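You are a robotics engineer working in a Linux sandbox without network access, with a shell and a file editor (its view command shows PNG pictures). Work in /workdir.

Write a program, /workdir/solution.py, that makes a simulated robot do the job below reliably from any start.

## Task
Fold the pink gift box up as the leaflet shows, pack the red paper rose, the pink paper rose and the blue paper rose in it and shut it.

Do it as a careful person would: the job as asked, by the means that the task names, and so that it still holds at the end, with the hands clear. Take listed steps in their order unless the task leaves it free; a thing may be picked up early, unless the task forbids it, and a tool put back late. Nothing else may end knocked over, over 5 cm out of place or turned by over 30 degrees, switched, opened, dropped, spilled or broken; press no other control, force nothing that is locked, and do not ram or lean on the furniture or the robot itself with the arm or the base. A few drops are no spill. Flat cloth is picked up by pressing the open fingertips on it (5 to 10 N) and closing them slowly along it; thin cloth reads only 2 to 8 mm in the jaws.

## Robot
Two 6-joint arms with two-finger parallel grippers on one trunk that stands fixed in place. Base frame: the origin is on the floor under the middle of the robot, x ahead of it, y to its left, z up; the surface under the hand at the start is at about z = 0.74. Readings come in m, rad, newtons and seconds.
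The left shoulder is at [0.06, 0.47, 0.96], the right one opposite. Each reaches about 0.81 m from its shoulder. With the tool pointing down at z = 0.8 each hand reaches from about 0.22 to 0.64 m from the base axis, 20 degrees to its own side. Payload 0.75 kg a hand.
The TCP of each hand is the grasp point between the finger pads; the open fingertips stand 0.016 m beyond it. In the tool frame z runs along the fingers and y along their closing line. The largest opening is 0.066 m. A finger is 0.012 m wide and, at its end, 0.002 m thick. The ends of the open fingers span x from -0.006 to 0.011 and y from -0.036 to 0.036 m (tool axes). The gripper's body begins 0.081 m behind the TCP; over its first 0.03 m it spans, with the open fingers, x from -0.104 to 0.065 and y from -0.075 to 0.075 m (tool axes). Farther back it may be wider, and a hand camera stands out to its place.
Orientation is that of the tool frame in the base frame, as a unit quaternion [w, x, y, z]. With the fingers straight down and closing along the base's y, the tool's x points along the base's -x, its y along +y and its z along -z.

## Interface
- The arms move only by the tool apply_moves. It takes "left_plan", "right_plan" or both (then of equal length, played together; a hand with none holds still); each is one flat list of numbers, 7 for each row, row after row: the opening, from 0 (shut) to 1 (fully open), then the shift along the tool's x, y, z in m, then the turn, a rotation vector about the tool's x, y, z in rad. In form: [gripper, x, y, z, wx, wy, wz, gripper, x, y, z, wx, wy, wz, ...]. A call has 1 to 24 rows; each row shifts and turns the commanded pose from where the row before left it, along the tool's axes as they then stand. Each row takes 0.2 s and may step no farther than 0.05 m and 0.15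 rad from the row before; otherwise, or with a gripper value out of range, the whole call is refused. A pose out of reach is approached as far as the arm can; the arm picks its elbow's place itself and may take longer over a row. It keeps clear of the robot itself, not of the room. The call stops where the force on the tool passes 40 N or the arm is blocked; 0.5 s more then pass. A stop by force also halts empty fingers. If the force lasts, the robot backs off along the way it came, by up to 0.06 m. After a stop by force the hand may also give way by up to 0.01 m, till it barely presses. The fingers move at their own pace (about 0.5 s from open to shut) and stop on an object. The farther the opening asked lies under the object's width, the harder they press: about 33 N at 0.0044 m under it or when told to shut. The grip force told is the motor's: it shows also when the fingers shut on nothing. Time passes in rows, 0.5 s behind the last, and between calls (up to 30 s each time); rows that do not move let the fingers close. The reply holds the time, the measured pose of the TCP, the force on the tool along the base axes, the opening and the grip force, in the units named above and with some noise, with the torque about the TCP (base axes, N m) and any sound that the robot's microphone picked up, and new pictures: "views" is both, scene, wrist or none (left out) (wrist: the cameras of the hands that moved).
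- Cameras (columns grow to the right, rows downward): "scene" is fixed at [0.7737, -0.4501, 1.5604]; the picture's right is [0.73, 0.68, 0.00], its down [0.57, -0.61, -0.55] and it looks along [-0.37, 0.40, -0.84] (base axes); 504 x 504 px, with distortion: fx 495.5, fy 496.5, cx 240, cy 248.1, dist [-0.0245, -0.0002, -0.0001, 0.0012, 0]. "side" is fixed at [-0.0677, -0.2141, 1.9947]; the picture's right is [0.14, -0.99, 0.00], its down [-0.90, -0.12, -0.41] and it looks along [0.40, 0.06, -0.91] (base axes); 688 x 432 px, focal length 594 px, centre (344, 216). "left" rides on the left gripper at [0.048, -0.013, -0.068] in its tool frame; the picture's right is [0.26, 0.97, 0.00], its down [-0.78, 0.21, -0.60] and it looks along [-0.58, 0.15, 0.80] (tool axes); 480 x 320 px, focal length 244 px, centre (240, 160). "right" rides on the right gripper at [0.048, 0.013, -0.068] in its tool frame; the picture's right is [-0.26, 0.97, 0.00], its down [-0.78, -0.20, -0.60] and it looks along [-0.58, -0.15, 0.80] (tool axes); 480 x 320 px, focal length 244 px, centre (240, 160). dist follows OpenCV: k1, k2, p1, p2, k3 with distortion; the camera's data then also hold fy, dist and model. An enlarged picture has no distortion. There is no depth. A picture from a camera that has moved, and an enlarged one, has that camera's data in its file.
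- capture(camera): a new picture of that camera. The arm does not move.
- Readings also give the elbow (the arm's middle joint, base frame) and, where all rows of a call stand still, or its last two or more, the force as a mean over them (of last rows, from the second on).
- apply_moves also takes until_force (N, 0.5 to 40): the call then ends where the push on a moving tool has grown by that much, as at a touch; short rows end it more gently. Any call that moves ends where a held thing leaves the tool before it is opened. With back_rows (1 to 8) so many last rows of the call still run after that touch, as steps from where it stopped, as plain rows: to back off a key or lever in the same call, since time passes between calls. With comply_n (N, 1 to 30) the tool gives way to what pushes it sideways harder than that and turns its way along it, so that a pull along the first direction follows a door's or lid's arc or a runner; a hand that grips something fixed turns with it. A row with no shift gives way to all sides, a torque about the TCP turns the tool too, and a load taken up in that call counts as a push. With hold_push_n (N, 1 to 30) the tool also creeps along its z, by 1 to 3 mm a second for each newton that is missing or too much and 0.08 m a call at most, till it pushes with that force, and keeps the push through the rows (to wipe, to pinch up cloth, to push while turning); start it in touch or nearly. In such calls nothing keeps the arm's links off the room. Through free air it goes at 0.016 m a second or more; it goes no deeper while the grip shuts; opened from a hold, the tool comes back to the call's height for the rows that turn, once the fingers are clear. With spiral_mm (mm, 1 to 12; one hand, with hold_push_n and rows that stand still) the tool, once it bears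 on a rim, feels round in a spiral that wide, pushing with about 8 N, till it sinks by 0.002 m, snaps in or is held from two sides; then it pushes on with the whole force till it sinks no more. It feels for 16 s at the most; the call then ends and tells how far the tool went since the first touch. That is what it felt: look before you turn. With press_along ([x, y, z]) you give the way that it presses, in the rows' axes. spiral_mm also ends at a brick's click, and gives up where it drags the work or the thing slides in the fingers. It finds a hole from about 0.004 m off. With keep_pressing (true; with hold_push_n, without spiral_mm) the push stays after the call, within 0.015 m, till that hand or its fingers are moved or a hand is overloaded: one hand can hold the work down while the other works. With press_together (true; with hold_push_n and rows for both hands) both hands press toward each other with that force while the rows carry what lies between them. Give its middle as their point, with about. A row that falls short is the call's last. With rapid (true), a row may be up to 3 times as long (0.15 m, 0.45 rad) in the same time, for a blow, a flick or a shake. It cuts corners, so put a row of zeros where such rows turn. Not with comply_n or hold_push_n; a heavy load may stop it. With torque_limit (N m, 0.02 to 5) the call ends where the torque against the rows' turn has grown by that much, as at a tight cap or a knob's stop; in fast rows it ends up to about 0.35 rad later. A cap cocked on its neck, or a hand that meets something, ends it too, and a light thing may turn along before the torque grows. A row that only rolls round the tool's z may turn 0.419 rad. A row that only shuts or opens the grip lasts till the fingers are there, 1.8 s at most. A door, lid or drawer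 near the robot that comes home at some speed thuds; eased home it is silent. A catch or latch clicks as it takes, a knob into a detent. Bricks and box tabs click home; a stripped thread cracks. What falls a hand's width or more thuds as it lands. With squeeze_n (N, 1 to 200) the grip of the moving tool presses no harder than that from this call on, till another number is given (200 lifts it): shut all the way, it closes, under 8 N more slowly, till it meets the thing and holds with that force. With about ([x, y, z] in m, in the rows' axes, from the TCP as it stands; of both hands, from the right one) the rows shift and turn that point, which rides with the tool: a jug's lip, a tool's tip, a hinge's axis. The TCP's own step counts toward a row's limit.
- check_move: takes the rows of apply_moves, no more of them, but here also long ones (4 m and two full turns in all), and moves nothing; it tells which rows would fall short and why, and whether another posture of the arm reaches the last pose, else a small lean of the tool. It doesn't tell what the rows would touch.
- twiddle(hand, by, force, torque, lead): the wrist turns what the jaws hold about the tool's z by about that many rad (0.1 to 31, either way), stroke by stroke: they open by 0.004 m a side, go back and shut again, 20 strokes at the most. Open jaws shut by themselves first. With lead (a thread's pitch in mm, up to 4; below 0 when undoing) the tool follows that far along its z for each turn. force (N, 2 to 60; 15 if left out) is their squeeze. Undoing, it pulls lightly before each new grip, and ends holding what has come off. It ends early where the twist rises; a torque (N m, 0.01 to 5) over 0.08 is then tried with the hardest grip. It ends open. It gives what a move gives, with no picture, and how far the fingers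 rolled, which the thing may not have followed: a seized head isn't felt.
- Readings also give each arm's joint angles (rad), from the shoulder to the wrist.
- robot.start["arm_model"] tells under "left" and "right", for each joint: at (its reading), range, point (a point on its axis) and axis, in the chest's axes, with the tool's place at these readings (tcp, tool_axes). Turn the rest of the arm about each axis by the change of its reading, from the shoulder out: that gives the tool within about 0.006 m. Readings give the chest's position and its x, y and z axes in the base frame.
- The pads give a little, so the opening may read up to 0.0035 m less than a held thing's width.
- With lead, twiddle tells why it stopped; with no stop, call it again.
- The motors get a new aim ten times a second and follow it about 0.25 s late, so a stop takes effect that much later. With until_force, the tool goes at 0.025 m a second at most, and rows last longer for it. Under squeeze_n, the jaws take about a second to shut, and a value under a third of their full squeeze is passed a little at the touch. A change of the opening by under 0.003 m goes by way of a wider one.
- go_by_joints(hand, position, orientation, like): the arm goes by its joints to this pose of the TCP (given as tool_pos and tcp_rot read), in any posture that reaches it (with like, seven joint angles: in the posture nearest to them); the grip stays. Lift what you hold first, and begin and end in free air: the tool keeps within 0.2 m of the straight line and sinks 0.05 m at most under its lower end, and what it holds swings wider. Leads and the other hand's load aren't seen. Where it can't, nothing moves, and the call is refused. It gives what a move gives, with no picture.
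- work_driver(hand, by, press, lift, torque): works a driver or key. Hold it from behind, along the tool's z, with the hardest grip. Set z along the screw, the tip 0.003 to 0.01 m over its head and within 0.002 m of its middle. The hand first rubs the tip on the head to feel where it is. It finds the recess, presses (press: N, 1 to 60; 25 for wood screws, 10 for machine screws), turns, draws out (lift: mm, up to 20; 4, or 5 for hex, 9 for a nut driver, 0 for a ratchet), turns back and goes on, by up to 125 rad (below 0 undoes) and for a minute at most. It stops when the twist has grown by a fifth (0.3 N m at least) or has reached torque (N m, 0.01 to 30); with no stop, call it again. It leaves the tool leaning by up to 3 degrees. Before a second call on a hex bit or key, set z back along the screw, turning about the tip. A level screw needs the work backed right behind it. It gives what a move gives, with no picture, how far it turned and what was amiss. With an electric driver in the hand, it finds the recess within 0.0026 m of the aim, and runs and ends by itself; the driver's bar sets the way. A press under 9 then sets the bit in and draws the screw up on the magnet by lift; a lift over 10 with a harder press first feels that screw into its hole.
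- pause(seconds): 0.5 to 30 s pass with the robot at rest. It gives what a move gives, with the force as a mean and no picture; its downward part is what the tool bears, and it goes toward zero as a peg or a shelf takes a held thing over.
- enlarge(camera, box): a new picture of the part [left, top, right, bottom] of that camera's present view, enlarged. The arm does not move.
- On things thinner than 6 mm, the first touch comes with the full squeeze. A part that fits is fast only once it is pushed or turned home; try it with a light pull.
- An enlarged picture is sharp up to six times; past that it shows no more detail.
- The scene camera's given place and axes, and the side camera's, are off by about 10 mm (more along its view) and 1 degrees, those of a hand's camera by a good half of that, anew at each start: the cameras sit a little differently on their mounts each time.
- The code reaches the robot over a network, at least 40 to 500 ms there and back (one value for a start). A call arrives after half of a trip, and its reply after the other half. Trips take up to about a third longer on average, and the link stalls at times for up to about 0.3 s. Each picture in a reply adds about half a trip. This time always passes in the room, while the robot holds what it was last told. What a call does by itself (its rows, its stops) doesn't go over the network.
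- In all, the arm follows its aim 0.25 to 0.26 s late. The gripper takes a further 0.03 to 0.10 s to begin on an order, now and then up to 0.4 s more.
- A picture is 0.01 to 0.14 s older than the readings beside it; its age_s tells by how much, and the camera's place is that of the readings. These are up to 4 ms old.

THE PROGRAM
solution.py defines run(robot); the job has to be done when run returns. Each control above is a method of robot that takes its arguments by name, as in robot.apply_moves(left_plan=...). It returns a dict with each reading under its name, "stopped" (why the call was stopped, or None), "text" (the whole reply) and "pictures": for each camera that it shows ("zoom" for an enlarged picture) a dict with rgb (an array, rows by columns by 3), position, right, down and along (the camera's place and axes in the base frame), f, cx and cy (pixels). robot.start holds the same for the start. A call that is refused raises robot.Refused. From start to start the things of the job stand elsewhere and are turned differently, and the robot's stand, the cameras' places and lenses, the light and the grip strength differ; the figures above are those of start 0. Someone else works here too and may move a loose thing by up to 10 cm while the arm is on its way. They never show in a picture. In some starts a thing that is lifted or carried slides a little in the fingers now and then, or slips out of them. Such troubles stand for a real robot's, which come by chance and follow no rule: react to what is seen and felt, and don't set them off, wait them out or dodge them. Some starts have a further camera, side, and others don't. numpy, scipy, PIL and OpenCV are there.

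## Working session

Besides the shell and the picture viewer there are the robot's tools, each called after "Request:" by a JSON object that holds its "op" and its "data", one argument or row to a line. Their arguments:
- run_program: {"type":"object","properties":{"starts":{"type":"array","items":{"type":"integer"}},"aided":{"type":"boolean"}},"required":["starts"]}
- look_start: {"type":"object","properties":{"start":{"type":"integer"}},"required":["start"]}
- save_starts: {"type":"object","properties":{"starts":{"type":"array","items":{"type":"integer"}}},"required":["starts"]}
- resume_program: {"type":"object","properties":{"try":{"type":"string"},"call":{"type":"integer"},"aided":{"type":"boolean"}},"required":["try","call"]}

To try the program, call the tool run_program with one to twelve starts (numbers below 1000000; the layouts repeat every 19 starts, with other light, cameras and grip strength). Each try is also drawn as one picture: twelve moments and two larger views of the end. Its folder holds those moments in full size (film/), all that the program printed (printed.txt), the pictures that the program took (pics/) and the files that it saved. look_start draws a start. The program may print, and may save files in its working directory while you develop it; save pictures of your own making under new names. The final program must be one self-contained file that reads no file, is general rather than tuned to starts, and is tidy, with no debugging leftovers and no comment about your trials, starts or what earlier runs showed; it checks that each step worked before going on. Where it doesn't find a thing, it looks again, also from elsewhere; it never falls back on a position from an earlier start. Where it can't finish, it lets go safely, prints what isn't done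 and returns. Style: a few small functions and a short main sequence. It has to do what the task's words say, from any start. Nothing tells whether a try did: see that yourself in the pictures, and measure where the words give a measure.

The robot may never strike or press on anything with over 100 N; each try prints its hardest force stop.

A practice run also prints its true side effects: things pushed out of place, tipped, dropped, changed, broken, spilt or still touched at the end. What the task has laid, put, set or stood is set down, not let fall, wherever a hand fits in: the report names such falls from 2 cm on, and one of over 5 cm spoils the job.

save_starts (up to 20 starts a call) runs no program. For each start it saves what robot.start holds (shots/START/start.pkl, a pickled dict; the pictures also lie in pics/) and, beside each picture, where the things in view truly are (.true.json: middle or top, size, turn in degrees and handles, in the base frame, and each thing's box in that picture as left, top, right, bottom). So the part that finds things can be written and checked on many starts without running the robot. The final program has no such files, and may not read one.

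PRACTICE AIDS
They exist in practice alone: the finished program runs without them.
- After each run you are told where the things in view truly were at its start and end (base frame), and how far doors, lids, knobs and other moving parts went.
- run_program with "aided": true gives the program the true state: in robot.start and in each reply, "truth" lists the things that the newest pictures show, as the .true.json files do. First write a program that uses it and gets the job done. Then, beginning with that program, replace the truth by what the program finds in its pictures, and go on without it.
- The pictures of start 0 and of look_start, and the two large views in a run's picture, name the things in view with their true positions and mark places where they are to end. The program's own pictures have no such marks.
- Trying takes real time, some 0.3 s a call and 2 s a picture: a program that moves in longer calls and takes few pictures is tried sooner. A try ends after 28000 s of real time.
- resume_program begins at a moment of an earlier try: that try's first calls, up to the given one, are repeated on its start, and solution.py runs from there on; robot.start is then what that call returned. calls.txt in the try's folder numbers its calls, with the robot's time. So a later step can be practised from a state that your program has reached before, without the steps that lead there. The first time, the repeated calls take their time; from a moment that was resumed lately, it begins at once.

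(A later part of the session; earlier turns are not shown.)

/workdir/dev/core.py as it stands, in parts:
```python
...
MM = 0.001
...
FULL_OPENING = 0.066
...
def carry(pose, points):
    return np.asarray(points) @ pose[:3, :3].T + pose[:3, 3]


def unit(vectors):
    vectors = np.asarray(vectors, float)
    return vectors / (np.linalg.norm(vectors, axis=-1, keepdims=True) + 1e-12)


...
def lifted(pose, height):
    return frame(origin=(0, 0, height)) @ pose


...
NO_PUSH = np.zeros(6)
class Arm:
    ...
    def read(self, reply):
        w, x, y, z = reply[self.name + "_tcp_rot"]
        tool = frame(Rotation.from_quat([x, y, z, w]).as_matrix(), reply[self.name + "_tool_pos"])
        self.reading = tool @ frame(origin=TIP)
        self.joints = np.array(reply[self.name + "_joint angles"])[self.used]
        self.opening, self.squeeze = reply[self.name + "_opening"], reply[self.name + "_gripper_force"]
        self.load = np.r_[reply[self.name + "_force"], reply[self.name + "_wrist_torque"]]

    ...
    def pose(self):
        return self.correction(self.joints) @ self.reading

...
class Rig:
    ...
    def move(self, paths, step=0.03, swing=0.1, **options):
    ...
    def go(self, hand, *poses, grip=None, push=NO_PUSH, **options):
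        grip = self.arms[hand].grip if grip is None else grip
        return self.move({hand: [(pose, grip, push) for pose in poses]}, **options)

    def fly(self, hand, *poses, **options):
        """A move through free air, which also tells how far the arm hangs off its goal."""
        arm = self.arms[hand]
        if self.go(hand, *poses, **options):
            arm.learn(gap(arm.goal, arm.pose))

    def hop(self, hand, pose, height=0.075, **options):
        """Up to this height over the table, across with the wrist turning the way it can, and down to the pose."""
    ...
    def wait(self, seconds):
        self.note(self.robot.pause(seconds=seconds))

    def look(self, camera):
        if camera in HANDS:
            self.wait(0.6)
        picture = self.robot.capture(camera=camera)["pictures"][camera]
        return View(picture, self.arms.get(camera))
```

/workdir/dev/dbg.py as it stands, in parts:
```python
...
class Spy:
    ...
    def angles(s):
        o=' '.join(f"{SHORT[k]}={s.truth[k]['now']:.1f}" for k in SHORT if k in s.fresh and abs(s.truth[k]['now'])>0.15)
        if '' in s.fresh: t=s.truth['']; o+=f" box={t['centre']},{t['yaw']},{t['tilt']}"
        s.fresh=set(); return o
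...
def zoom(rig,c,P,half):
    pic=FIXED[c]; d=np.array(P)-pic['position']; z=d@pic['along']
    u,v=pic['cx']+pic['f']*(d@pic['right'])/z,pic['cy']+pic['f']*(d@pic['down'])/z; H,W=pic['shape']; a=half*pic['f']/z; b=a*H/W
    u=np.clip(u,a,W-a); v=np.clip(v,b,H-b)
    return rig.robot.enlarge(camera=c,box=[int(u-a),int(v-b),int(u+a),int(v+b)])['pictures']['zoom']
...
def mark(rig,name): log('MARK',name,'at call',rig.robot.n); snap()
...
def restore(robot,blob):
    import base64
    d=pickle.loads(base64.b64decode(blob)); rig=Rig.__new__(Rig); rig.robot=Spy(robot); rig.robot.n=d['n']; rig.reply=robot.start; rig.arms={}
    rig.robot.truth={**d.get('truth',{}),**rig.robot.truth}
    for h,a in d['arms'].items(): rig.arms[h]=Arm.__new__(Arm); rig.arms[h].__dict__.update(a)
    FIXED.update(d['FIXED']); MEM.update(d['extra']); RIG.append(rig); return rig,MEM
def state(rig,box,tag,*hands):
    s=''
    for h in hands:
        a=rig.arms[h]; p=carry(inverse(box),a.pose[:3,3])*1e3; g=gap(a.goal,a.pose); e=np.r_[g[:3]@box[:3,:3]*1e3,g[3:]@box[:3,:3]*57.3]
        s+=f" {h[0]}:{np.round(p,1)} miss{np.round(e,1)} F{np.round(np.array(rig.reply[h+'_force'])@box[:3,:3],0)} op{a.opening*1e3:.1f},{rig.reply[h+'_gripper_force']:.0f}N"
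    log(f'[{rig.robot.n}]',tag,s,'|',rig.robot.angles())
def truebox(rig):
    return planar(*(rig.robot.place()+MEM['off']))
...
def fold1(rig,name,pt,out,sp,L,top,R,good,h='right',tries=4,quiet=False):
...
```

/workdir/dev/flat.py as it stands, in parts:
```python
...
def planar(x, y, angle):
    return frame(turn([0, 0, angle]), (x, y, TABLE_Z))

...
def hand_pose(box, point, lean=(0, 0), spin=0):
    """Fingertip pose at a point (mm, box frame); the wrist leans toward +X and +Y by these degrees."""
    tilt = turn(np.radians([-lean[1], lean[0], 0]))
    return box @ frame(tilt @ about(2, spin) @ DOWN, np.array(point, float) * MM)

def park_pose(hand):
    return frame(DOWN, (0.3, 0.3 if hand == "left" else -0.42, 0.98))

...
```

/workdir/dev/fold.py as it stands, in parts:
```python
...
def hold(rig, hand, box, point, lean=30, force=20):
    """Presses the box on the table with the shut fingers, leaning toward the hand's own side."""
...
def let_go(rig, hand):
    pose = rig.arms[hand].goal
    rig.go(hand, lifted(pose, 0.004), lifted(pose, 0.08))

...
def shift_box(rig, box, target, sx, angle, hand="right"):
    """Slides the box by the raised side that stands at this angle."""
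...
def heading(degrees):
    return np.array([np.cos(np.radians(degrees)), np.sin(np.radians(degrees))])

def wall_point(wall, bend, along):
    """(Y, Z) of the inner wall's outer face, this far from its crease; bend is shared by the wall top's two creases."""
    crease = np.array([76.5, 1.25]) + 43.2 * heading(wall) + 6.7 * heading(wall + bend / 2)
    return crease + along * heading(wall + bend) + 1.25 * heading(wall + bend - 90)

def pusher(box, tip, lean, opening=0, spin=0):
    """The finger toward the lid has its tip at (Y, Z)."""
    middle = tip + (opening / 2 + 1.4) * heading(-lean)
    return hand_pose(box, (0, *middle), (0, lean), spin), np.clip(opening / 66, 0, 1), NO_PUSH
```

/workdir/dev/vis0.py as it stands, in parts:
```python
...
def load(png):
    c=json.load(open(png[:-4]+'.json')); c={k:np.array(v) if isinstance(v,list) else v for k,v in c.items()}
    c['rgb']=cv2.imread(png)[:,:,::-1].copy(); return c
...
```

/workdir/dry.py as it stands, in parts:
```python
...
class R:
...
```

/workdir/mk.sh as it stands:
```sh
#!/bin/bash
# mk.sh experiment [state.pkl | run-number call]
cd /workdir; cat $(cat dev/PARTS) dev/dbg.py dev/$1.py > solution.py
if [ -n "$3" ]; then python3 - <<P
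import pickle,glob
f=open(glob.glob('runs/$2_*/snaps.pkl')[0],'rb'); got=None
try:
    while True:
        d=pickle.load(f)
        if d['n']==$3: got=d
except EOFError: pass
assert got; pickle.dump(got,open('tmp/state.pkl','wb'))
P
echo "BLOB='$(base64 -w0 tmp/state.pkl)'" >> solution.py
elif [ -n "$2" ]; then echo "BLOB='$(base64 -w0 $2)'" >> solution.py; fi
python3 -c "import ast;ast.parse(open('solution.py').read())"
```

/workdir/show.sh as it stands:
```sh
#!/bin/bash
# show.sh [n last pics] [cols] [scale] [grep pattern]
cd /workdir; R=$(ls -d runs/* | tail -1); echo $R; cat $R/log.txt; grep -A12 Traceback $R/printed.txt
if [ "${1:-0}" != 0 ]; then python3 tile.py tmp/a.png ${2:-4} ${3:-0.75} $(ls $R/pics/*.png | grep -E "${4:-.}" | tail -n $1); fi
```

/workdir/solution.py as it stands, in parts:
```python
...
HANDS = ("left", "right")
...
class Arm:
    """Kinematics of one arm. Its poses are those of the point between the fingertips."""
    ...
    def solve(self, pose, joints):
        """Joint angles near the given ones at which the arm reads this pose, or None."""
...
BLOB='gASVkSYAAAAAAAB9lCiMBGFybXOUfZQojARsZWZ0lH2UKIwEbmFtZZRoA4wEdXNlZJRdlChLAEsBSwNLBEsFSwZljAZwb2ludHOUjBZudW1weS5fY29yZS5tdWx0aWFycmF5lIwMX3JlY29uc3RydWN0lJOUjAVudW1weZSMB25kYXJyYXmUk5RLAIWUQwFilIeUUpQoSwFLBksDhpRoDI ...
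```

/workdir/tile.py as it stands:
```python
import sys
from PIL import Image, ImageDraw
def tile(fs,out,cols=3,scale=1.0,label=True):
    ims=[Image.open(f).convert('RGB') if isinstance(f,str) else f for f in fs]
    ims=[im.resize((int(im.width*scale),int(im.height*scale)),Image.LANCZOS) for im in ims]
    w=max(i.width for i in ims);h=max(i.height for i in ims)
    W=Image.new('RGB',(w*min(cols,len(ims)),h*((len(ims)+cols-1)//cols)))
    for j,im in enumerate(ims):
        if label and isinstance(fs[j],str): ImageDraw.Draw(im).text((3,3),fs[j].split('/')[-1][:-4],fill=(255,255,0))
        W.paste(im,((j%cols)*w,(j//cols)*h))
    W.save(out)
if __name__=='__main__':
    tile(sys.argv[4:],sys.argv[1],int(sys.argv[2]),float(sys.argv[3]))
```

View /workdir/tmp/a.png

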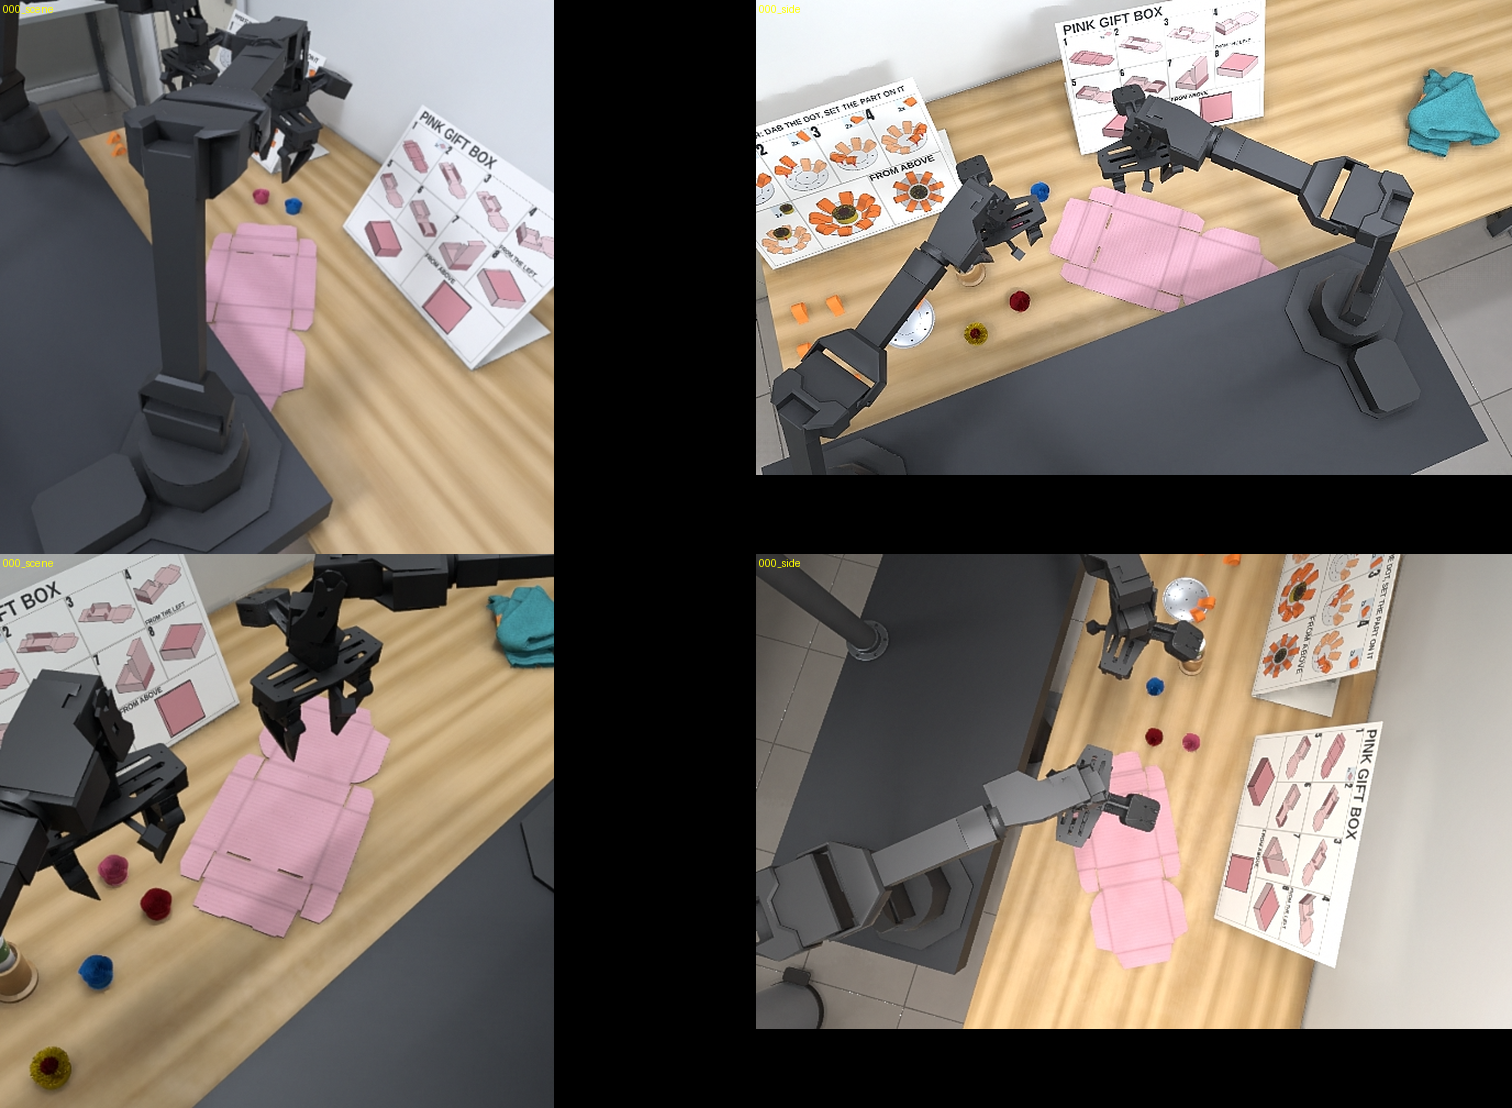

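```bash
cd /workdir; cat >> dev/fold.py <<'P'

def table_pose(point, height, lean=(0, 0), spin=0):
    return hand_pose(planar(*point, 0), (0, 0, height), lean, spin)

def pick(rig, hand, pose):
    rig.hop(hand, lifted(pose, 0.045), grip=1)
    rig.fly(hand, pose)
    rig.go(hand, pose, grip=0, squeeze_n=5)
    state(rig, np.eye(4), 'grip', hand)
    rig.go(hand, lifted(pose, 0.08))
    state(rig, np.eye(4), 'up', hand)

def put(rig, hand, pose, room=8):
    arm = rig.arms[hand]
    rig.hop(hand, lifted(pose, 0.05), 0.085)
    rig.fly(hand, lifted(pose, 0.008))
    rig.go(hand, pose)
    state(rig, np.eye(4), 'down', hand)
    rig.go(hand, pose, grip=min(1, (arm.opening + room * MM) / FULL_OPENING), squeeze_n=200)
    rig.go(hand, lifted(pose, 0.08))
P
cat > dev/e12.py <<'P'
def run(robot):
    rig,ex=restore(robot,BLOB)
    pick(rig,'left',table_pose((.345,.172),6))
    zoom(rig,'scene',rig.arms['left'].pose[:3,3],0.06); rig.look('left')
    put(rig,'left',table_pose((.44,.22),6))
    rig.hop('left',park_pose('left'))
    shift_box(rig,truebox(rig),planar(.332,-.04,0),-1,78); state(rig,truebox(rig),'shift')
    rig.hop('right',park_pose('right'))
    mark(rig,'shifted')
    fold1(rig,'wall top+inner wall',(0,123),90,90,44,148,30,18,'left',2)
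    mark(rig,'raised')
    box=truebox(rig); state(rig,box,'')
    for c in ('side','scene'): zoom(rig,c,carry(box,[0,.1,0]),0.12)
P
./mk.sh e12 035 242 && python3 dry.py 1
```

```text
Traceback (most recent call last):
  File "/workdir/dry.py", line 36, in <module>
    G['run'](R()); print('dry ok')
    ~~~~~~~~^^^^^
  File "/workdir/solution.py", line 746, in run
    fold1(rig,'wall top+inner wall',(0,123),90,90,44,148,30,18,'left',2)
    ~~~~~^^^^^^^^^^^^^^^^^^^^^^^^^^^^^^^^^^^^^^^^^^^^^^^^^^^^^^^^^^^^^^^
  File "/workdir/solution.py", line 736, in fold1
    fold_pass(rig,h,hinge_frame(truebox(rig),pt,out),sp,L,a0,top,R,st)
    ~~~~~~~~~^^^^^^^^^^^^^^^^^^^^^^^^^^^^^^^^^^^^^^^^^^^^^^^^^^^^^^^^^
  File "/workdir/solution.py", line 578, in fold_pass
    rig.move({hand: path + steps[::-2][::-1]})
    ~~~~~~~~^^^^^^^^^^^^^^^^^^^^^^^^^^^^^^^^^^
  File "/workdir/solution.py", line 234, in move
    reply = self.robot.apply_moves(**plans, **options)
  File "/workdir/solution.py", line 682, in f
    snap(); r=getattr(s._r,n)(**k); s.n+=1; return s.eat(r)
              ~~~~~~~~~~~~~~~^^^^^
  File "/workdir/dry.py", line 31, in apply_moves
    q=a.solve(a.aim,a.joints); assert q is not None,'reach'; a.joints=q
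                                      ^^^^^^^^^^^^^
AssertionError: reach
```

```bash
cd /workdir; python3 - <<'P'
s=open('dry.py').read()
s=s.replace("G['run'](R())","""GG=G['run'].__globals__; old=GG['shift_box']
def sb(rig,box,target,*a,**k):
    old(rig,box,target,*a,**k)
    for t in truth:
        if t['name']=='pink gift box': t['centre']=[*target[:2,3],.741]; t['yaw']=180+np.degrees(np.arctan2(target[1,0],target[0,0]))
GG['shift_box']=sb
G['run'](R())""")
open('dry.py','w').write(s)
P
python3 dry.py 1 2>&1 | tail -2
```

```text
dry ok
```

Request:
{"op": "resume_program", "data": {
  "try": "035_start1",
  "call": 242,
  "aided": true
}}

```text
start 1: the program ran to its end; ended at 522 s after 45 calls; force stops 0; side effects: none; picture: runs/036_start1/film.png
truly, at the start (base frame, m): pink gift box middle [0.354, -0.061, 0.741], turned 171.0 degrees; paper rose middle [0.533, 0.154, 0.753], turned -14.0 degrees; pink gift box inside top [0.354, -0.063, 0.743], turned 171.0 degrees; paper rose middle [0.345, 0.172, 0.754], turned 61.0 degrees; paper rose middle [0.631, 0.075, 0.754], turned 99.0 degrees; glue applicator middle [0.52, 0.275, 0.804], turned -90.0 degrees; fringed pompom middle [0.39, 0.3, 0.751], turned 90.0 degrees; pink gift box inner wall middle [0.378, 0.084, 0.741], turned to 0.0 degrees (shut 90.0, open 0.0); pink gift box wall top middle [0.374, 0.06, 0.741], turned to 0.0 degrees (shut 90.0, open 0.0); pink gift box back wall middle [0.338, -0.158, 0.741], turned to -0.0 degrees (shut 90.0, open 0.0); pink gift box right back ear middle [0.247, -0.143, 0.741], turned to 0.0 degrees (shut 90.0, open 0.0); pink gift box front wall middle [0.37, 0.036, 0.741], turned to -0.0 degrees (shut 90.0, open 0.0); pink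 gift box right front ear middle [0.278, 0.052, 0.741], turned to -0.0 degrees (shut 90.0, open 0.0); pink gift box right side middle [0.262, -0.047, 0.741], turned to -0.0 degrees (shut 90.0, open 0.0); pink gift box left back ear middle [0.43, -0.173, 0.741], turned to 0.0 degrees (shut 90.0, open 0.0); pink gift box lid middle [0.324, -0.25, 0.741], turned to 0.0 degrees (shut 90.0, open 0.0)
truly, at the end (base frame, m): pink gift box middle [0.329, -0.038, 0.742], turned 179.0 degrees; paper rose middle [0.533, 0.154, 0.753], turned -14.0 degrees; pink gift box inside top [0.329, -0.04, 0.743], turned 179.0 degrees; paper rose middle [0.442, 0.221, 0.754], turned 61.0 degrees; paper rose middle [0.631, 0.075, 0.754], turned 99.0 degrees; pink gift box inner wall middle [0.33, 0.106, 0.754], turned to 29.7 degrees (shut 90.0, open 0.0); pink gift box wall top middle [0.33, 0.085, 0.742], turned to 3.6 degrees (shut 90.0, open 0.0); pink gift box front wall middle [0.33, 0.06, 0.742], turned to -0.0 degrees (shut 90.0, open 0.0); pink gift box right front ear middle [0.28, 0.037, 0.768], turned to 86.0 degrees (shut 90.0, open 0.0); pink gift box left front ear middle [0.377, 0.036, 0.766], turned to 86.3 degrees (shut 90.0, open 0.0); pink gift box left side middle [0.403, -0.039, 0.763], turned to 82.3 degrees (shut 90.0, open 0.0); pink gift box right side middle [0.253, -0.038, 0.763], turned to 78.0 degrees (shut 90.0, open 0.0); fringed pompom middle [0.39, 0.3, 0.751], turned 90.0 degrees; pink gift box left back ear middle [0.378, -0.115, 0.766], turned to 83.0 degrees (shut 90.0, open 0.0); pink gift box right back ear middle [0.276, -0.114, 0.767], turned to 82.7 degrees (shut 90.0, open 0.0); pink gift box back wall middle [0.328, -0.137, 0.742], turned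 to -0.0 degrees (shut 90.0, open 0.0)
truly, parts that move: pink gift box inner wall turns from 90 (shut) to 0 (open) degrees: 0 at the start, -0.1 to 59.1 on the way, 29.7 at the end; pink gift box wall top turns from 90 (shut) to 0 (open) degrees: 0 at the start, 0 to 16 on the way, 3.6 at the end; pink gift box back wall turns from 90 (shut) to 0 (open) degrees: -0 at the start, -0.5 to -0 on the way, -0 at the end; pink gift box right back ear turns from 90 (shut) to 0 (open) degrees: 0 at the start, 0 to 82.8 on the way, 82.7 at the end; pink gift box front wall turns from 90 (shut) to 0 (open) degrees: -0 at the start, -0.2 to 0.3 on the way, -0 at the end; pink gift box right front ear turns from 90 (shut) to 0 (open) degrees: -0 at the start, -0 to 86.3 on the way, 86 at the end; pink gift box right side turns from 90 (shut) to 0 (open) degrees: -0 at the start, -0 to 78.1 on the way, 78 at the end; pink gift box left back ear turns from 90 (shut) to 0 (open) degrees: 0 at the start, 0 to 83.2 on the way, 83 at the end
```

```bash
cd /workdir; ./show.sh 4 4 0.8
```

```text
runs/036_start1
[246] grip  l:[343.6 171.  745.2] miss[-1.4 -1.  -0.8  0.1  0.6 -0.1] F[0. 1. 2.] op38.4,4N | Ls=82.4 Rs=78.0 LF=86.5 RF=86.3 RB=82.8 fw=0.3 wt=0.5 Rw=0.2 box=[0.338, -0.059, 0.742],180.0,0
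[247] up  l:[344.3 170.1 824.4] miss[-0.7 -1.9 -1.6 -0.1  0.7 -0.2] F[-0. -0. -3.] op38.4,4N | Ls=82.4 Rs=78.0 LF=86.5 RF=86.3 fw=0.3 wt=0.5 box=[0.338, -0.059, 0.742],180.0,0
[254] down  l:[440.1 219.3 746.5] miss[ 0.1 -0.7  0.5 -0.2 -0.4 -0.3] F[-2.  2.  3.] op38.4,4N | Ls=82.4 Rs=78.0 LF=86.5 RF=86.3 fw=0.3 wt=0.5 box=[0.338, -0.059, 0.742],180.0,0
[265] shift  | Ls=82.3 Rs=78.1 LF=86.5 RF=86.2 LB=83.2 RB=82.8 fw=0.3 wt=0.5 bw=-0.2 Rw=0.2 box=[0.327, -0.038, 0.742],179.0,0
MARK shifted at call 267
[272] press [-16.2   3.2] [49.   0.9] miss [0. 1. 1.] -0.2 F [ 5.  4. 24.] op 65.3 0N a= [0.6, 0.1] [0.327, -0.039] 179.0
[274] close [-15.8   2.6] [44.8  0.9] miss [2. 1. 0.] -0.6 F [ 8.  5. 25.] op 60.6 9N a= [1.0, 0.0] [0.327, -0.039] 179.0
[275] seat -3.8 [-14.1   2.6] [45.3 -0.1] miss [4. 0. 1.] -1.1 F [ 3.  2. 30.] op 59.5 8N a= [0.8, -0.1] [0.328, -0.037] 179.0
[276] top [31. 56. 48.] reach 18.4 [-14.6   3.5] [31.4 32.7] miss [3. 0. 0.] -0.9 F [12.  7. 26.] op 54.5 6N a= [16.0, 33.5] [0.328, -0.037] 179.0
[278] off [-18.2  49.4] [47.3 49.9] miss [-2. -1. -3.] -0.4 F [-6. -4. -3.] op 65.5 0N a= [3.0, 14.2] [0.329, -0.039] 179.0
[281] press [-18.2   2.7] [47.6  1.6] miss [ 2. -0.  0.] -0.1 F [-1. -2. 22.] op 65.8 0N a= [3.0, 14.2] [0.329, -0.039] 179.0
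[282] close [-18.1   2.7] [42.7  1.7] miss [ 3. -0.  0.] -0.1 F [ 4.  2. 22.] op 60.8 3N a= [3.1, 14.2] [0.328, -0.038] 179.0
[283] top [31. 51. 68.] reach 21.1 [-18.    3.5] [25.3 30.2] miss [ 3. -0.  0.] -0.4 F [ 8.  3. 24.] op 50.9 5N a= [10.3, 58.4] [0.328, -0.038] 179.0
[285] off [-20.3  50.6] [45.5 50.9] miss [ 1.  0. -2.] -0.3 F [-6. -4. -2.] op 65.8 0N a= [3.6, 29.7] [0.329, -0.038] 179.0
MARK raised at call 285
[285]   | Ls=82.3 Rs=78.0 LF=86.3 RF=86.0 LB=83.0 RB=82.7 wt=3.6 iw=29.7 lid=0.2 Rw=0.2 box=[0.329, -0.038, 0.742],179.0,0
```

View /workdir/tmp/a.png

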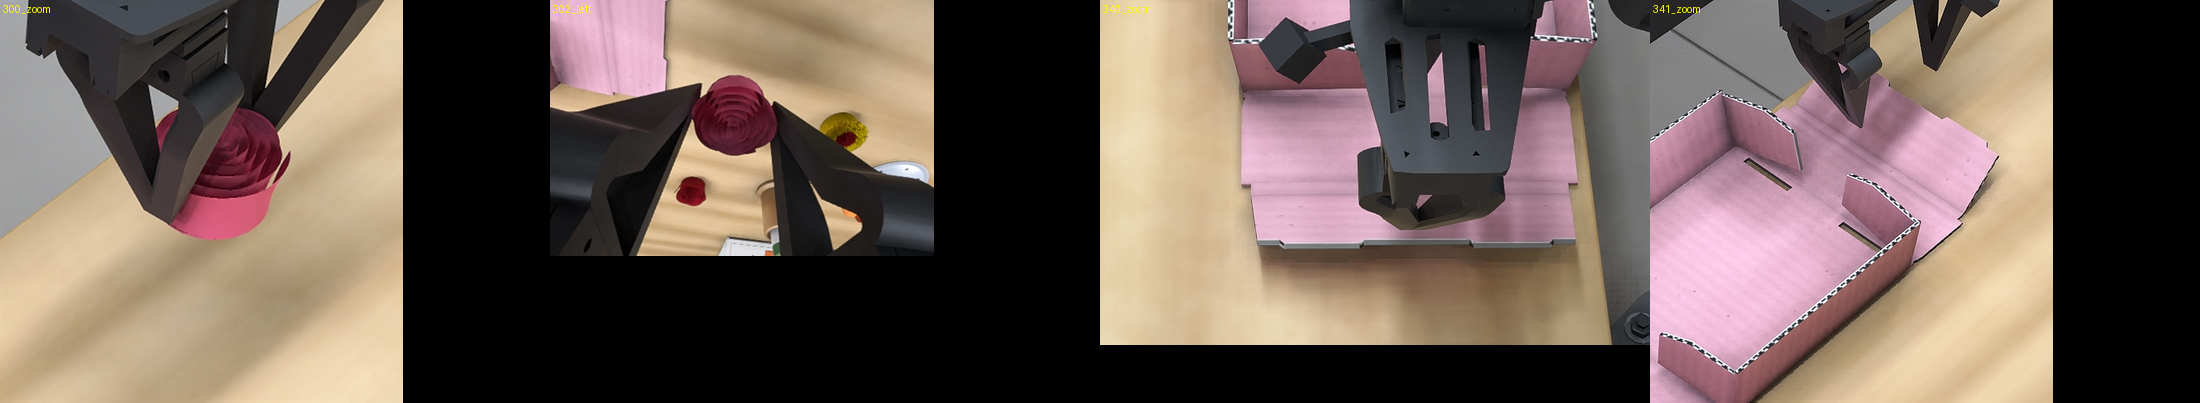

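```bash
cd /workdir; cat >> dev/fold.py <<'P'

def roll_front(rig, box, bent, st):
    def raising(wall, bend, inward=0):
        lean = np.interp(wall, [30, 90], [35, 5])
        edge = wall_point(wall, bend, 40.5)
        tip = edge - 12 * heading(max(111 - lean, wall + bend))
        return pusher(box, tip - inward * unit(tip - [76.5, 0]), lean, 0, 180)

    def rolling(bend, along, wall):
        tip = wall_point(90, bend, along) - [1, 0]
        return pusher(box, tip, 5, np.interp(bend, [45, 75], [0, 1]) * max(0, wall - tip[0] - 1.4), 180)
    rig.hop("left", lifted(raising(0, bent, -15)[0], 0.04), grip=0)
    rig.fly("left", raising(0, bent, -15)[0])
    rig.move({"left": [raising(0, bent, 2)]}); st('touch')
    for walls in ((5, 10, 20, 30), (45, 60), (75, 90)):
        rig.move({"left": [raising(wall, bent + min(10, wall), 2) for wall in walls]}, step=0.012); st(f'wall {walls[-1]}')
    for bends in ((55, 65, 75), (85, 95), (105, 115), (125, 135), (145, 155), (165, 175)):
        rig.move({"left": [rolling(bend, 28, np.interp(bend, [95, 125], [86, 78])) for bend in bends]}, step=0.012); st(f'bend {bends[-1]}')
    pose = rig.arms["left"].goal
    rig.go("left", pose, grip=0); st('pinch')
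    rig.go("left", pose, grip=0.4)
    rig.go("left", lifted(pose, 0.06)); st('off')
P
cat > dev/e13.py <<'P'
def run(robot):
    rig,ex=restore(robot,BLOB)
    box=truebox(rig)
    rig.hop('left',lifted(hand_pose(box,(0,170,80),(0,35),180),0),grip=0)
    hold(rig,'right',box,(0,-30),30); state(rig,box,'hold','right'); mark(rig,'held')
    def st(t):
        state(rig,box,t,'left')
        if t in ('wall 90','bend 95','bend 135','bend 175','pinch','off'): zoom(rig,'scene',carry(box,[0,.07,.03]),0.1)
    T=rig.robot.truth
    roll_front(rig,truebox(rig),T['wall top']['now']+T['inner wall']['now'],st)
    let_go(rig,'right'); mark(rig,'front')
P
sed -i "s/if k in s.fresh and abs(s.truth\[k\]\['now'\])>0.15/if k in s.fresh and abs(s.truth[k]['now'])>0.55/" dev/dbg.py
./mk.sh e13 036 287 2>&1 | tail -1; python3 dry.py 1 2>&1 | tail -2; tail -3 runs/036_start1/calls.txt | cut -c1-150
```

```text
    raise Failed(f"the {self.name} arm does not reach {np.round(pose[:3, 3], 3)}")
<run_path>.Failed: the left arm does not reach [0.337 0.13  0.82 ]
285 521.9 s apply_moves
286 522.0 s enlarge
287 522.2 s enlarge
```

```bash
cd /workdir; cat > tmp/ik.py <<'P'
import runpy,pickle,os,numpy as np
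os.chdir('/workdir/tmp'); G=runpy.run_path('/workdir/solution.py'); globals().update({k:v for k,v in G.items() if not k.startswith('__')})
start=pickle.load(open('/workdir/shots/1/start.pkl','rb'))
A={h:Arm(start,h) for h in HANDS}
def ik(h,pose):
    a=A[h]; best=None
    for q6 in (0,-2,2):
        q=a.solve(pose,a.planned*[1,1,1,0,1,0]+[0,0,0,0,0,q6])
        if q is not None: return np.degrees(q).round()
P
cat > tmp/q.py <<'P'
exec(open('/workdir/tmp/ik.py').read())
print(np.degrees(A['left'].limits).round().T)
box=planar(.33,-.04,0)
for lean in (0,20,35,45):
    print(lean,[ik('left',hand_pose(box,(0,170,z),(0,lean),sp)) for sp,z in ((180,80),(180,12),(0,12))])
P
python3 tmp/q.py; tail -3 tmp/log.txt; python3 dry.py 1 2>&1 | grep -A1 "solution.py" | head -20
```

```text
[[-172. -101.    5. -172. -102. -172.]
 [ 172.   67.  175.  172.  123.  172.]]
0 [array([  52.,   26.,   98.,   -0.,   56., -128.]), array([  52.,   34.,  100.,   -0.,   46., -128.]), array([51., 34., 99.,  0., 47., 51.])]
20 [array([  45.,   19.,  113.,   24.,   36., -153.]), array([  45.,   29.,  114.,   33.,   26., -164.]), array([ 44.,  29., 113.,  33.,  27.,  16.])]
35 [array([ 39.,  18., 122.,  61.,  31., 168.]), array([ 39.,  29., 122.,  80.,  27., 145.]), array([ 38.,  30., 121.,  78.,  27., -33.])]
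45 [array([ 35.,  20., 126.,  84.,  35., 142.]), array([ 35.,  32., 125., 100.,  36., 122.]), array([ 34.,  33., 124.,  98.,  36., -56.])]
  File "/workdir/solution.py", line 762, in run
    rig.hop('left',lifted(hand_pose(box,(0,170,80),(0,35),180),0),grip=0)
--
  File "/workdir/solution.py", line 258, in hop
    joints = arm.reach(end, arm.planned * [1, 1, 1, 0, 1, 0])[1]
--
  File "/workdir/solution.py", line 177, in reach
    raise Failed(f"the {self.name} arm does not reach {np.round(pose[:3, 3], 3)}")
```

```bash
cd /workdir; python3 - <<'P'
s=open('dev/fold.py').read()
s=s.replace("def pusher(box, tip, lean, opening=0, spin=0):","def pusher(box, tip, lean, opening=0, aside=0):").replace("hand_pose(box, (0, *middle), (0, lean), spin)","hand_pose(box, (0, *middle), (aside, lean))")
s=s.replace("lean, 0, 180)","lean, 0, np.interp(wall, [20, 75], [-15, 0]))").replace("wall - tip[0] - 1.4), 180)","wall - tip[0] - 1.4))")
open('dev/fold.py','w').write(s)
P
sed -i 's/(0,170,80),(0,35),180)/(0,170,80),(-15,35),0)/' dev/e13.py; ./mk.sh e13 036 287; python3 dry.py 1 2>&1 | tail -2
```

```text
    raise Failed(f"the {self.name} arm does not reach {np.round(pose[:3, 3], 3)}")
<run_path>.Failed: the left arm does not reach [0.337 0.11  0.817]
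```

```bash
cd /workdir; python3 dry.py 1 2>&1 | grep -A1 "solution.py" | head -12; cat > tmp/q.py <<'P'
exec(open('/workdir/tmp/ik.py').read())
box=planar(.33,-.04,0)
for lean in ((0,0),(-7,17),(-15,25),(-15,35),(-8,35)):
    print(lean,[ik('left',hand_pose(box,(0,150,z),lean,sp)) for sp,z in ((-90,77),(90,77),(0,77),(0,12))])
P
python3 tmp/q.py
```

```text
  File "/workdir/solution.py", line 762, in run
    rig.hop('left',lifted(hand_pose(box,(0,170,80),(-15,35),0),0),grip=0)
--
  File "/workdir/solution.py", line 263, in hop
    self.fly(hand, start, end, **options)
--
  File "/workdir/solution.py", line 251, in fly
    if self.go(hand, *poses, **options):
--
  File "/workdir/solution.py", line 246, in go
    return self.move({hand: [(pose, grip, push) for pose in poses]}, **options)
--
(0, 0) [array([ 53.,  29.,  93.,  -0.,  58., -37.]), array([ 53.,  28.,  94.,   0.,  57., 143.]), array([53., 29., 93.,  0., 58., 53.]), array([53., 37., 95.,  0., 49., 53.])]
(-7, 17) [array([ 51.,  21., 111.,  10.,  32., -47.]), array([ 50.,  20., 112.,  11.,  31., 132.]), array([ 50.,  21., 111.,  10.,  32.,  42.]), array([ 50.,  29., 112.,  15.,  22.,  37.])]
(-15, 25) [array([ 52.,  17., 120.,  15.,  14., -52.]), array([ 51.,  17., 122.,  18.,  13., 125.]), array([ 51.,  17., 121.,  17.,  14.,  35.]), array([ 51.,  28., 121.,  60.,   5.,  -8.])]
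(-15, 35) [array([  48.,   17.,  126.,   89.,   11., -127.]), array([ 47.,  17., 127.,  94.,  12.,  47.]), array([ 47.,  17., 126.,  89.,  12., -38.]), array([ 47.,  29., 126., 132.,  16., -83.])]
(-8, 35) [array([  45.,   18.,  123.,   68.,   20., -107.]), array([ 44.,  18., 123.,  71.,  20.,  70.]), array([ 44.,  19., 123.,  68.,  20., -18.]), array([ 44.,  29., 122.,  99.,  19., -50.])]
```

```bash
cd /workdir
python3 - <<'P'
s=open('dev/fold.py').read()
a=s.index("def wall_point"); b=s.index("def table_pose"); c=s.index("def roll_front")
s=s[:a]+'''def wall_point(angles, along, out=1.25):
    """(Y, Z) on the inner wall, this far from its crease; the angles are those of front wall, wall top and inner wall."""
    wall, top, inner = np.cumsum(angles)
    return [76.5, 1.25] + 43.2 * heading(wall) + 6.7 * heading(top) + along * heading(inner) + out * heading(inner - 90)

def front_stance(box, tip, lean, opening, finger=0):
    """The tip of the finger toward the lid (-1) or away from it (1), or their middle (0), is at (Y, Z)."""
    middle = tip - finger * opening / 2 * heading(-lean)
    return hand_pose(box, (0, *middle), (0, lean)), np.clip(opening / 66, 0, 1), NO_PUSH

'''+s[b:c]+'''def raise_front(rig, box, bent, st):
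    def scoop(bend, off=0):
        tip = wall_point((0, 3, bend - 3), 40.5) - np.interp(bend, [20, 70], [9, 15]) * heading(67) + [off, 0]
        return front_stance(box, tip, 20, 26, 1)

    def pinched(wall, opening=0):
        lean = np.interp(wall, [30, 90], [20, -5])
        return front_stance(box, wall_point((wall, 3, 87 - lean - wall), 25, 0), lean, opening)
    rig.hop("left", lifted(scoop(bent, 8)[0], 0.04), grip=0.4)
    rig.fly("left", scoop(bent, 8)[0])
    rig.move({"left": [scoop(bend) for bend in np.linspace(bent, 68, 6)]}); st('scoop')
    rig.move({"left": [pinched(0, 3), pinched(0)]}, step=0.005); st('pinch')
    rig.move({"left": [pinched(wall) for wall in range(10, 41, 10)]}); st('40')
    rig.move({"left": [pinched(wall) for wall in range(50, 91, 10)]}); st('90')
    rig.wait(5)
    rig.move({"left": [pinched(wall) for wall in (80, 70, 60)] + [pinched(58, 30)]})
    rig.go("left", lifted(rig.arms["left"].goal, 0.05)); st('off')

def roll_front(rig, box, angles, st):
    def pushing(angles, along, opening=0, lean=5):
        tip = wall_point(angles, along, 2.5)
        return front_stance(box, tip, lean, opening, -1)

    def rolling(bend, wall):
        angles = (91, bend / 2, bend / 2)
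        along = np.interp(bend, [50, 100], [18, 28])
        return pushing(angles, along, np.interp(bend, [45, 75], [0, 1]) * max(0, wall - wall_point(angles, along)[0]))
    edge = wall_point(angles, 40.5)
    start = front_stance(box, edge + [15, -18], 20, 0)[0]
    rig.hop("left", lifted(start, 0.04), 0.11, grip=0)
    rig.fly("left", start)
    rig.move({"left": [pushing((70, 5, 20), 22, 0, 20), pushing((80, 5, 20), 20, 0, 20), pushing((90, 8, 22), 18, 0, 10)]}, step=0.012); st('wall 90')
    for bends in ((40, 50), (60, 70), (80, 90), (100, 115), (125, 135), (145, 155), (165, 175)):
        rig.move({"left": [rolling(bend, np.interp(bend, [95, 125], [86, 78])) for bend in bends]}, step=0.012); st(f'bend {bends[-1]}')
    pose = rig.arms["left"].goal
    rig.go("left", pose, grip=0); st('squeeze')
    rig.go("left", pose, grip=0.4)
    rig.go("left", lifted(pose, 0.06)); st('done')
'''
open('dev/fold.py','w').write(s)
P
cat > dev/e13.py <<'P'
def run(robot):
    rig,ex=restore(robot,BLOB)
    box=truebox(rig)
    rig.hop('left',hand_pose(box,(0,165,80),(0,20)),grip=0.4)
    hold(rig,'right',box,(0,-30),30); state(rig,box,'hold','right'); mark(rig,'held')
    def st(t):
        state(rig,box,t,'left')
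        if t in ('pinch','90','off','wall 90','bend 90','bend 135','bend 175','done'): zoom(rig,'scene',carry(box,[0,.07,.03]),0.1)
    T=rig.robot.truth
    raise_front(rig,truebox(rig),T['wall top']['now']+T['inner wall']['now'],st); mark(rig,'up')
    roll_front(rig,truebox(rig),[T[k]['now'] for k in ('front wall','wall top','inner wall')],st)
    let_go(rig,'right'); mark(rig,'front')
P
./mk.sh e13 036 287;  python3 dry.py 1 2>&1 | tail -2
```

```text
dry ok
```

Request:
{"op": "resume_program", "data": {
  "try": "036_start1",
  "call": 287,
  "aided": true
}}

```text
start 1: the program ran to its end; ended at 589 s after 39 calls; force stops 1, the hardest at 43 N; side effects: none; picture: runs/037_start1/film.png
truly, at the start (base frame, m): pink gift box middle [0.354, -0.061, 0.741], turned 171.0 degrees; paper rose middle [0.533, 0.154, 0.753], turned -14.0 degrees; pink gift box inside top [0.354, -0.063, 0.743], turned 171.0 degrees; paper rose middle [0.345, 0.172, 0.754], turned 61.0 degrees; paper rose middle [0.631, 0.075, 0.754], turned 99.0 degrees; glue applicator middle [0.52, 0.275, 0.804], turned -90.0 degrees; fringed pompom middle [0.39, 0.3, 0.751], turned 90.0 degrees; pink gift box inner wall middle [0.378, 0.084, 0.741], turned to 0.0 degrees (shut 90.0, open 0.0); pink gift box wall top middle [0.374, 0.06, 0.741], turned to 0.0 degrees (shut 90.0, open 0.0); pink gift box back wall middle [0.338, -0.158, 0.741], turned to -0.0 degrees (shut 90.0, open 0.0); pink gift box right back ear middle [0.247, -0.143, 0.741], turned to 0.0 degrees (shut 90.0, open 0.0); pink gift box front wall middle [0.37, 0.036, 0.741], turned to -0.0 degrees (shut 90.0, open 0.0); pink gift box right front ear middle [0.278, 0.052, 0.741], turned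 to -0.0 degrees (shut 90.0, open 0.0); pink gift box right side middle [0.262, -0.047, 0.741], turned to -0.0 degrees (shut 90.0, open 0.0); pink gift box left back ear middle [0.43, -0.173, 0.741], turned to 0.0 degrees (shut 90.0, open 0.0); pink gift box lid middle [0.324, -0.25, 0.741], turned to 0.0 degrees (shut 90.0, open 0.0)
truly, at the end (base frame, m): pink gift box middle [0.33, -0.042, 0.741], turned 179.0 degrees; paper rose middle [0.533, 0.154, 0.753], turned -14.0 degrees; pink gift box inside top [0.329, -0.043, 0.743], turned 179.0 degrees; paper rose middle [0.442, 0.221, 0.754], turned 61.0 degrees; paper rose middle [0.631, 0.075, 0.754], turned 99.0 degrees; pink gift box inner wall middle [0.33, 0.052, 0.8], turned to 61.6 degrees (shut 90.0, open 0.0); pink gift box wall top middle [0.331, 0.062, 0.779], turned to 9.6 degrees (shut 90.0, open 0.0); pink gift box front wall middle [0.33, 0.048, 0.759], turned to 53.3 degrees (shut 90.0, open 0.0); pink gift box left front ear middle [0.377, 0.033, 0.766], turned to 86.6 degrees (shut 90.0, open 0.0); pink gift box right front ear middle [0.281, 0.034, 0.768], turned to 86.3 degrees (shut 90.0, open 0.0); pink gift box left back ear middle [0.379, -0.118, 0.766], turned to 82.9 degrees (shut 90.0, open 0.0); pink gift box right back ear middle [0.277, -0.118, 0.767], turned to 82.6 degrees (shut 90.0, open 0.0); pink gift box left side middle [0.404, -0.043, 0.763], turned to 83.2 degrees (shut 90.0, open 0.0); pink gift box right side middle [0.254, -0.041, 0.763], turned to 78.1 degrees (shut 90.0, open 0.0); pink gift box back wall middle [0.329, -0.14, 0.741], turned to -0.0 degrees (shut 90.0, open 0.0); pink gift box lid middle [0.328, -0.233, 0.741], turned to -0.0 degrees (shut 90.0,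 open 0.0)
truly, parts that move: pink gift box inner wall turns from 90 (shut) to 0 (open) degrees: 0 at the start, -0.1 to 109 on the way, 61.6 at the end; pink gift box wall top turns from 90 (shut) to 0 (open) degrees: 0 at the start, 0 to 23.8 on the way, 9.6 at the end; pink gift box back wall turns from 90 (shut) to 0 (open) degrees: -0 at the start, -0.5 to 1.7 on the way, -0 at the end; pink gift box right back ear turns from 90 (shut) to 0 (open) degrees: 0 at the start, 0 to 82.8 on the way, 82.6 at the end; pink gift box front wall turns from 90 (shut) to 0 (open) degrees: -0 at the start, -0.2 to 93.6 on the way, 53.3 at the end; pink gift box right front ear turns from 90 (shut) to 0 (open) degrees: -0 at the start, -0 to 106.1 on the way, 86.3 at the end; pink gift box right side turns from 90 (shut) to 0 (open) degrees: -0 at the start, -0 to 83.1 on the way, 78.1 at the end; pink gift box left back ear turns from 90 (shut) to 0 (open) degrees: 0 at the start, 0 to 83.2 on the way, 82.9 at the end
```

```bash
cd /workdir; ./show.sh 8 4 0.8 | sed 's/ LB=[0-9.]*//; s/ RB=[0-9.]*//'
```

```text
runs/037_start1
[294] hold  r:[  0.6 -29.7   5. ] miss[ 0.6  0.3  2.   0.2  0.1 -0.4] F[-3. -3. 16.] op0.0,26N | Ls=82.3 Rs=78.0 LF=86.3 RF=86.0 wt=3.6 iw=29.7 box=[0.329, -0.038, 0.741],179.0,0
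MARK held at call 294
[297] scoop  l:[  2.8 128.3  26.8] miss[ 2.8  3.6 -2.7  0.2 -0.   0.6] F[-3.  6.  3.] op27.1,1N | Ls=82.3 Rs=78.0 LF=86.3 RF=86.0 fw=3.4 wt=9.1 iw=46.4 box=[0.329, -0.038, 0.741],179.0,0
[298] pinch  l:[  1.  133.4  23. ] miss[ 1.  -1.6 -2.1 -0.4 -0.1  0.6] F[ 2. -4.  0.] op1.9,32N | Ls=82.3 Rs=78.0 LF=86.3 RF=86.0 fw=6.3 wt=10.9 iw=51.0 box=[0.329, -0.037, 0.741],180.0,0
[300] 40  l:[  0.  121.9  52.4] miss[ 0.   0.6 -5.2  0.1  0.3  0.6] F[-4.  3. -2.] op1.8,32N | Ls=82.3 Rs=78.0 LF=86.3 RF=86.0 fw=36.8 wt=6.1 iw=29.5 bw=1.7 box=[0.329, -0.037, 0.743],-180.0,2
[301] 90  l:[ 2.7 79.4 67.4] miss[ 2.7  5.5 -8.6  0.9  0.4  0.8] F[-4. 10. -0.] op1.9,32N | Ls=82.2 Rs=77.8 LF=88.8 RF=88.5 fw=86.1 iw=10.2 box=[0.329, -0.037, 0.741],180.0,0
[305] off  l:[  1.2 105.1 113. ] miss[ 1.2 -1.1 -5.5  0.4  0.3  0.2] F[ 1. -1. -3.] op29.9,0N | Ls=82.2 Rs=77.8 LF=86.6 RF=86.3 fw=48.4 wt=3.2 iw=22.7 box=[0.329, -0.037, 0.741],180.0,0
MARK up at call 306
[310] wall 90  l:[ 0.6 72.7 67.6] miss[ 1.8  3.  -0.3  0.4  0.1  0.4] F[-3.  6.  2.] op0.2,26N | Ls=82.1 Rs=77.7 LF=88.9 RF=88.6 fw=86.5 wt=6.0 iw=29.9 box=[0.329, -0.037, 0.741],180.0,0
[312] bend 50  l:[ 3.7 64.4 63.5] miss[ 4.8  0.8 -0.   0.4  0.1  0.3] F[-4.  8.  2.] op3.9,0N | Ls=81.8 Rs=77.5 LF=98.3 RF=94.9 fw=91.5 wt=10.4 iw=41.7 box=[0.329, -0.037, 0.741],180.0,0
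[313] bend 70  l:[ 3.2 67.  57.5] miss[ 4.3 -0.1 -0.6  0.1  0.   0.1] F[ 4. -6.  3.] op28.5,0N | Ls=81.6 Rs=77.4 LF=98.8 RF=95.4 fw=91.5 wt=16.3 iw=56.4 box=[0.329, -0.037, 0.741],180.0,0
[314] bend 90  l:[ 3.2 67.3 51.1] miss[ 4.3  0.9  1.7  0.  -0.2  0.3] F[-3.  5.  5.] op41.2,0N | Ls=81.2 Rs=77.2 LF=114.2 RF=104.8 fw=93.4 wt=19.7 iw=64.2 box=[0.329, -0.037, 0.741],180.0,0
[316] bend 115  l:[ 3.7 63.  48. ] miss[ 4.8  0.1 11.6 -0.4 -0.4 -0.4] F[-7. 12. 20.] op34.8,0N | Ls=80.3 Rs=78.2 LF=114.4 RF=105.7 fw=93.6 wt=21.8 iw=68.3 box=[0.33, -0.037, 0.741],180.0,0
[317] bend 135  l:[ 3.9 60.8 46.3] miss[ 5.  -2.8 19.1 -1.1 -0.6 -0.4] F[-6. 12. 24.] op30.0,5N | Ls=80.3 Rs=79.5 LF=110.8 RF=106.1 fw=93.3 wt=23.8 iw=70.1 box=[0.33, -0.037, 0.741],179.0,0
   call 319 STOPPED stopped in row 3 (left hand): the force on the tool passed its limit at 43 N (the readings are from after the stop); the commanded pose is now the measured one
[319] bend 155  l:[ 4.7 61.5 46. ] miss[0. 0. 0. 0. 0. 0.] F[-0. -1.  3.] op42.9,0N | Ls=80.6 Rs=79.7 LF=104.7 RF=103.2 fw=92.5 wt=20.0 iw=73.7 box=[0.33, -0.037, 0.741],179.0,0
[320] bend 175  l:[ 6.8 64.6 45.5] miss[ 8.  -7.1 29.2 -2.4 -1.1  0.3] F[-5.  8. 31.] op19.7,24N | Ls=82.4 Rs=81.5 LF=102.8 RF=100.2 fw=91.8 wt=9.3 iw=95.0 box=[0.331, -0.04, 0.741],179.0,0
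[322] squeeze  l:[ 8.3 65.8 45.2] miss[ 9.6 -5.8 28.8 -2.3 -1.4  0.2] F[-4.  9. 29.] op13.9,33N | Ls=84.7 Rs=83.1 LF=98.2 RF=95.2 fw=91.0 wt=5.9 iw=109.0 box=[0.332, -0.042, 0.741],179.0,0
[324] done  l:[ 1.  75.5 71.1] miss[ 2.2  3.9 -5.2  0.6  0.6  0.2] F[-0.  0. -3.] op26.4,0N | Ls=83.2 Rs=78.1 LF=86.7 RF=86.4 fw=65.2 wt=10.2 iw=68.4 box=[0.33, -0.041, 0.741],179.0,0
MARK front at call 326
```

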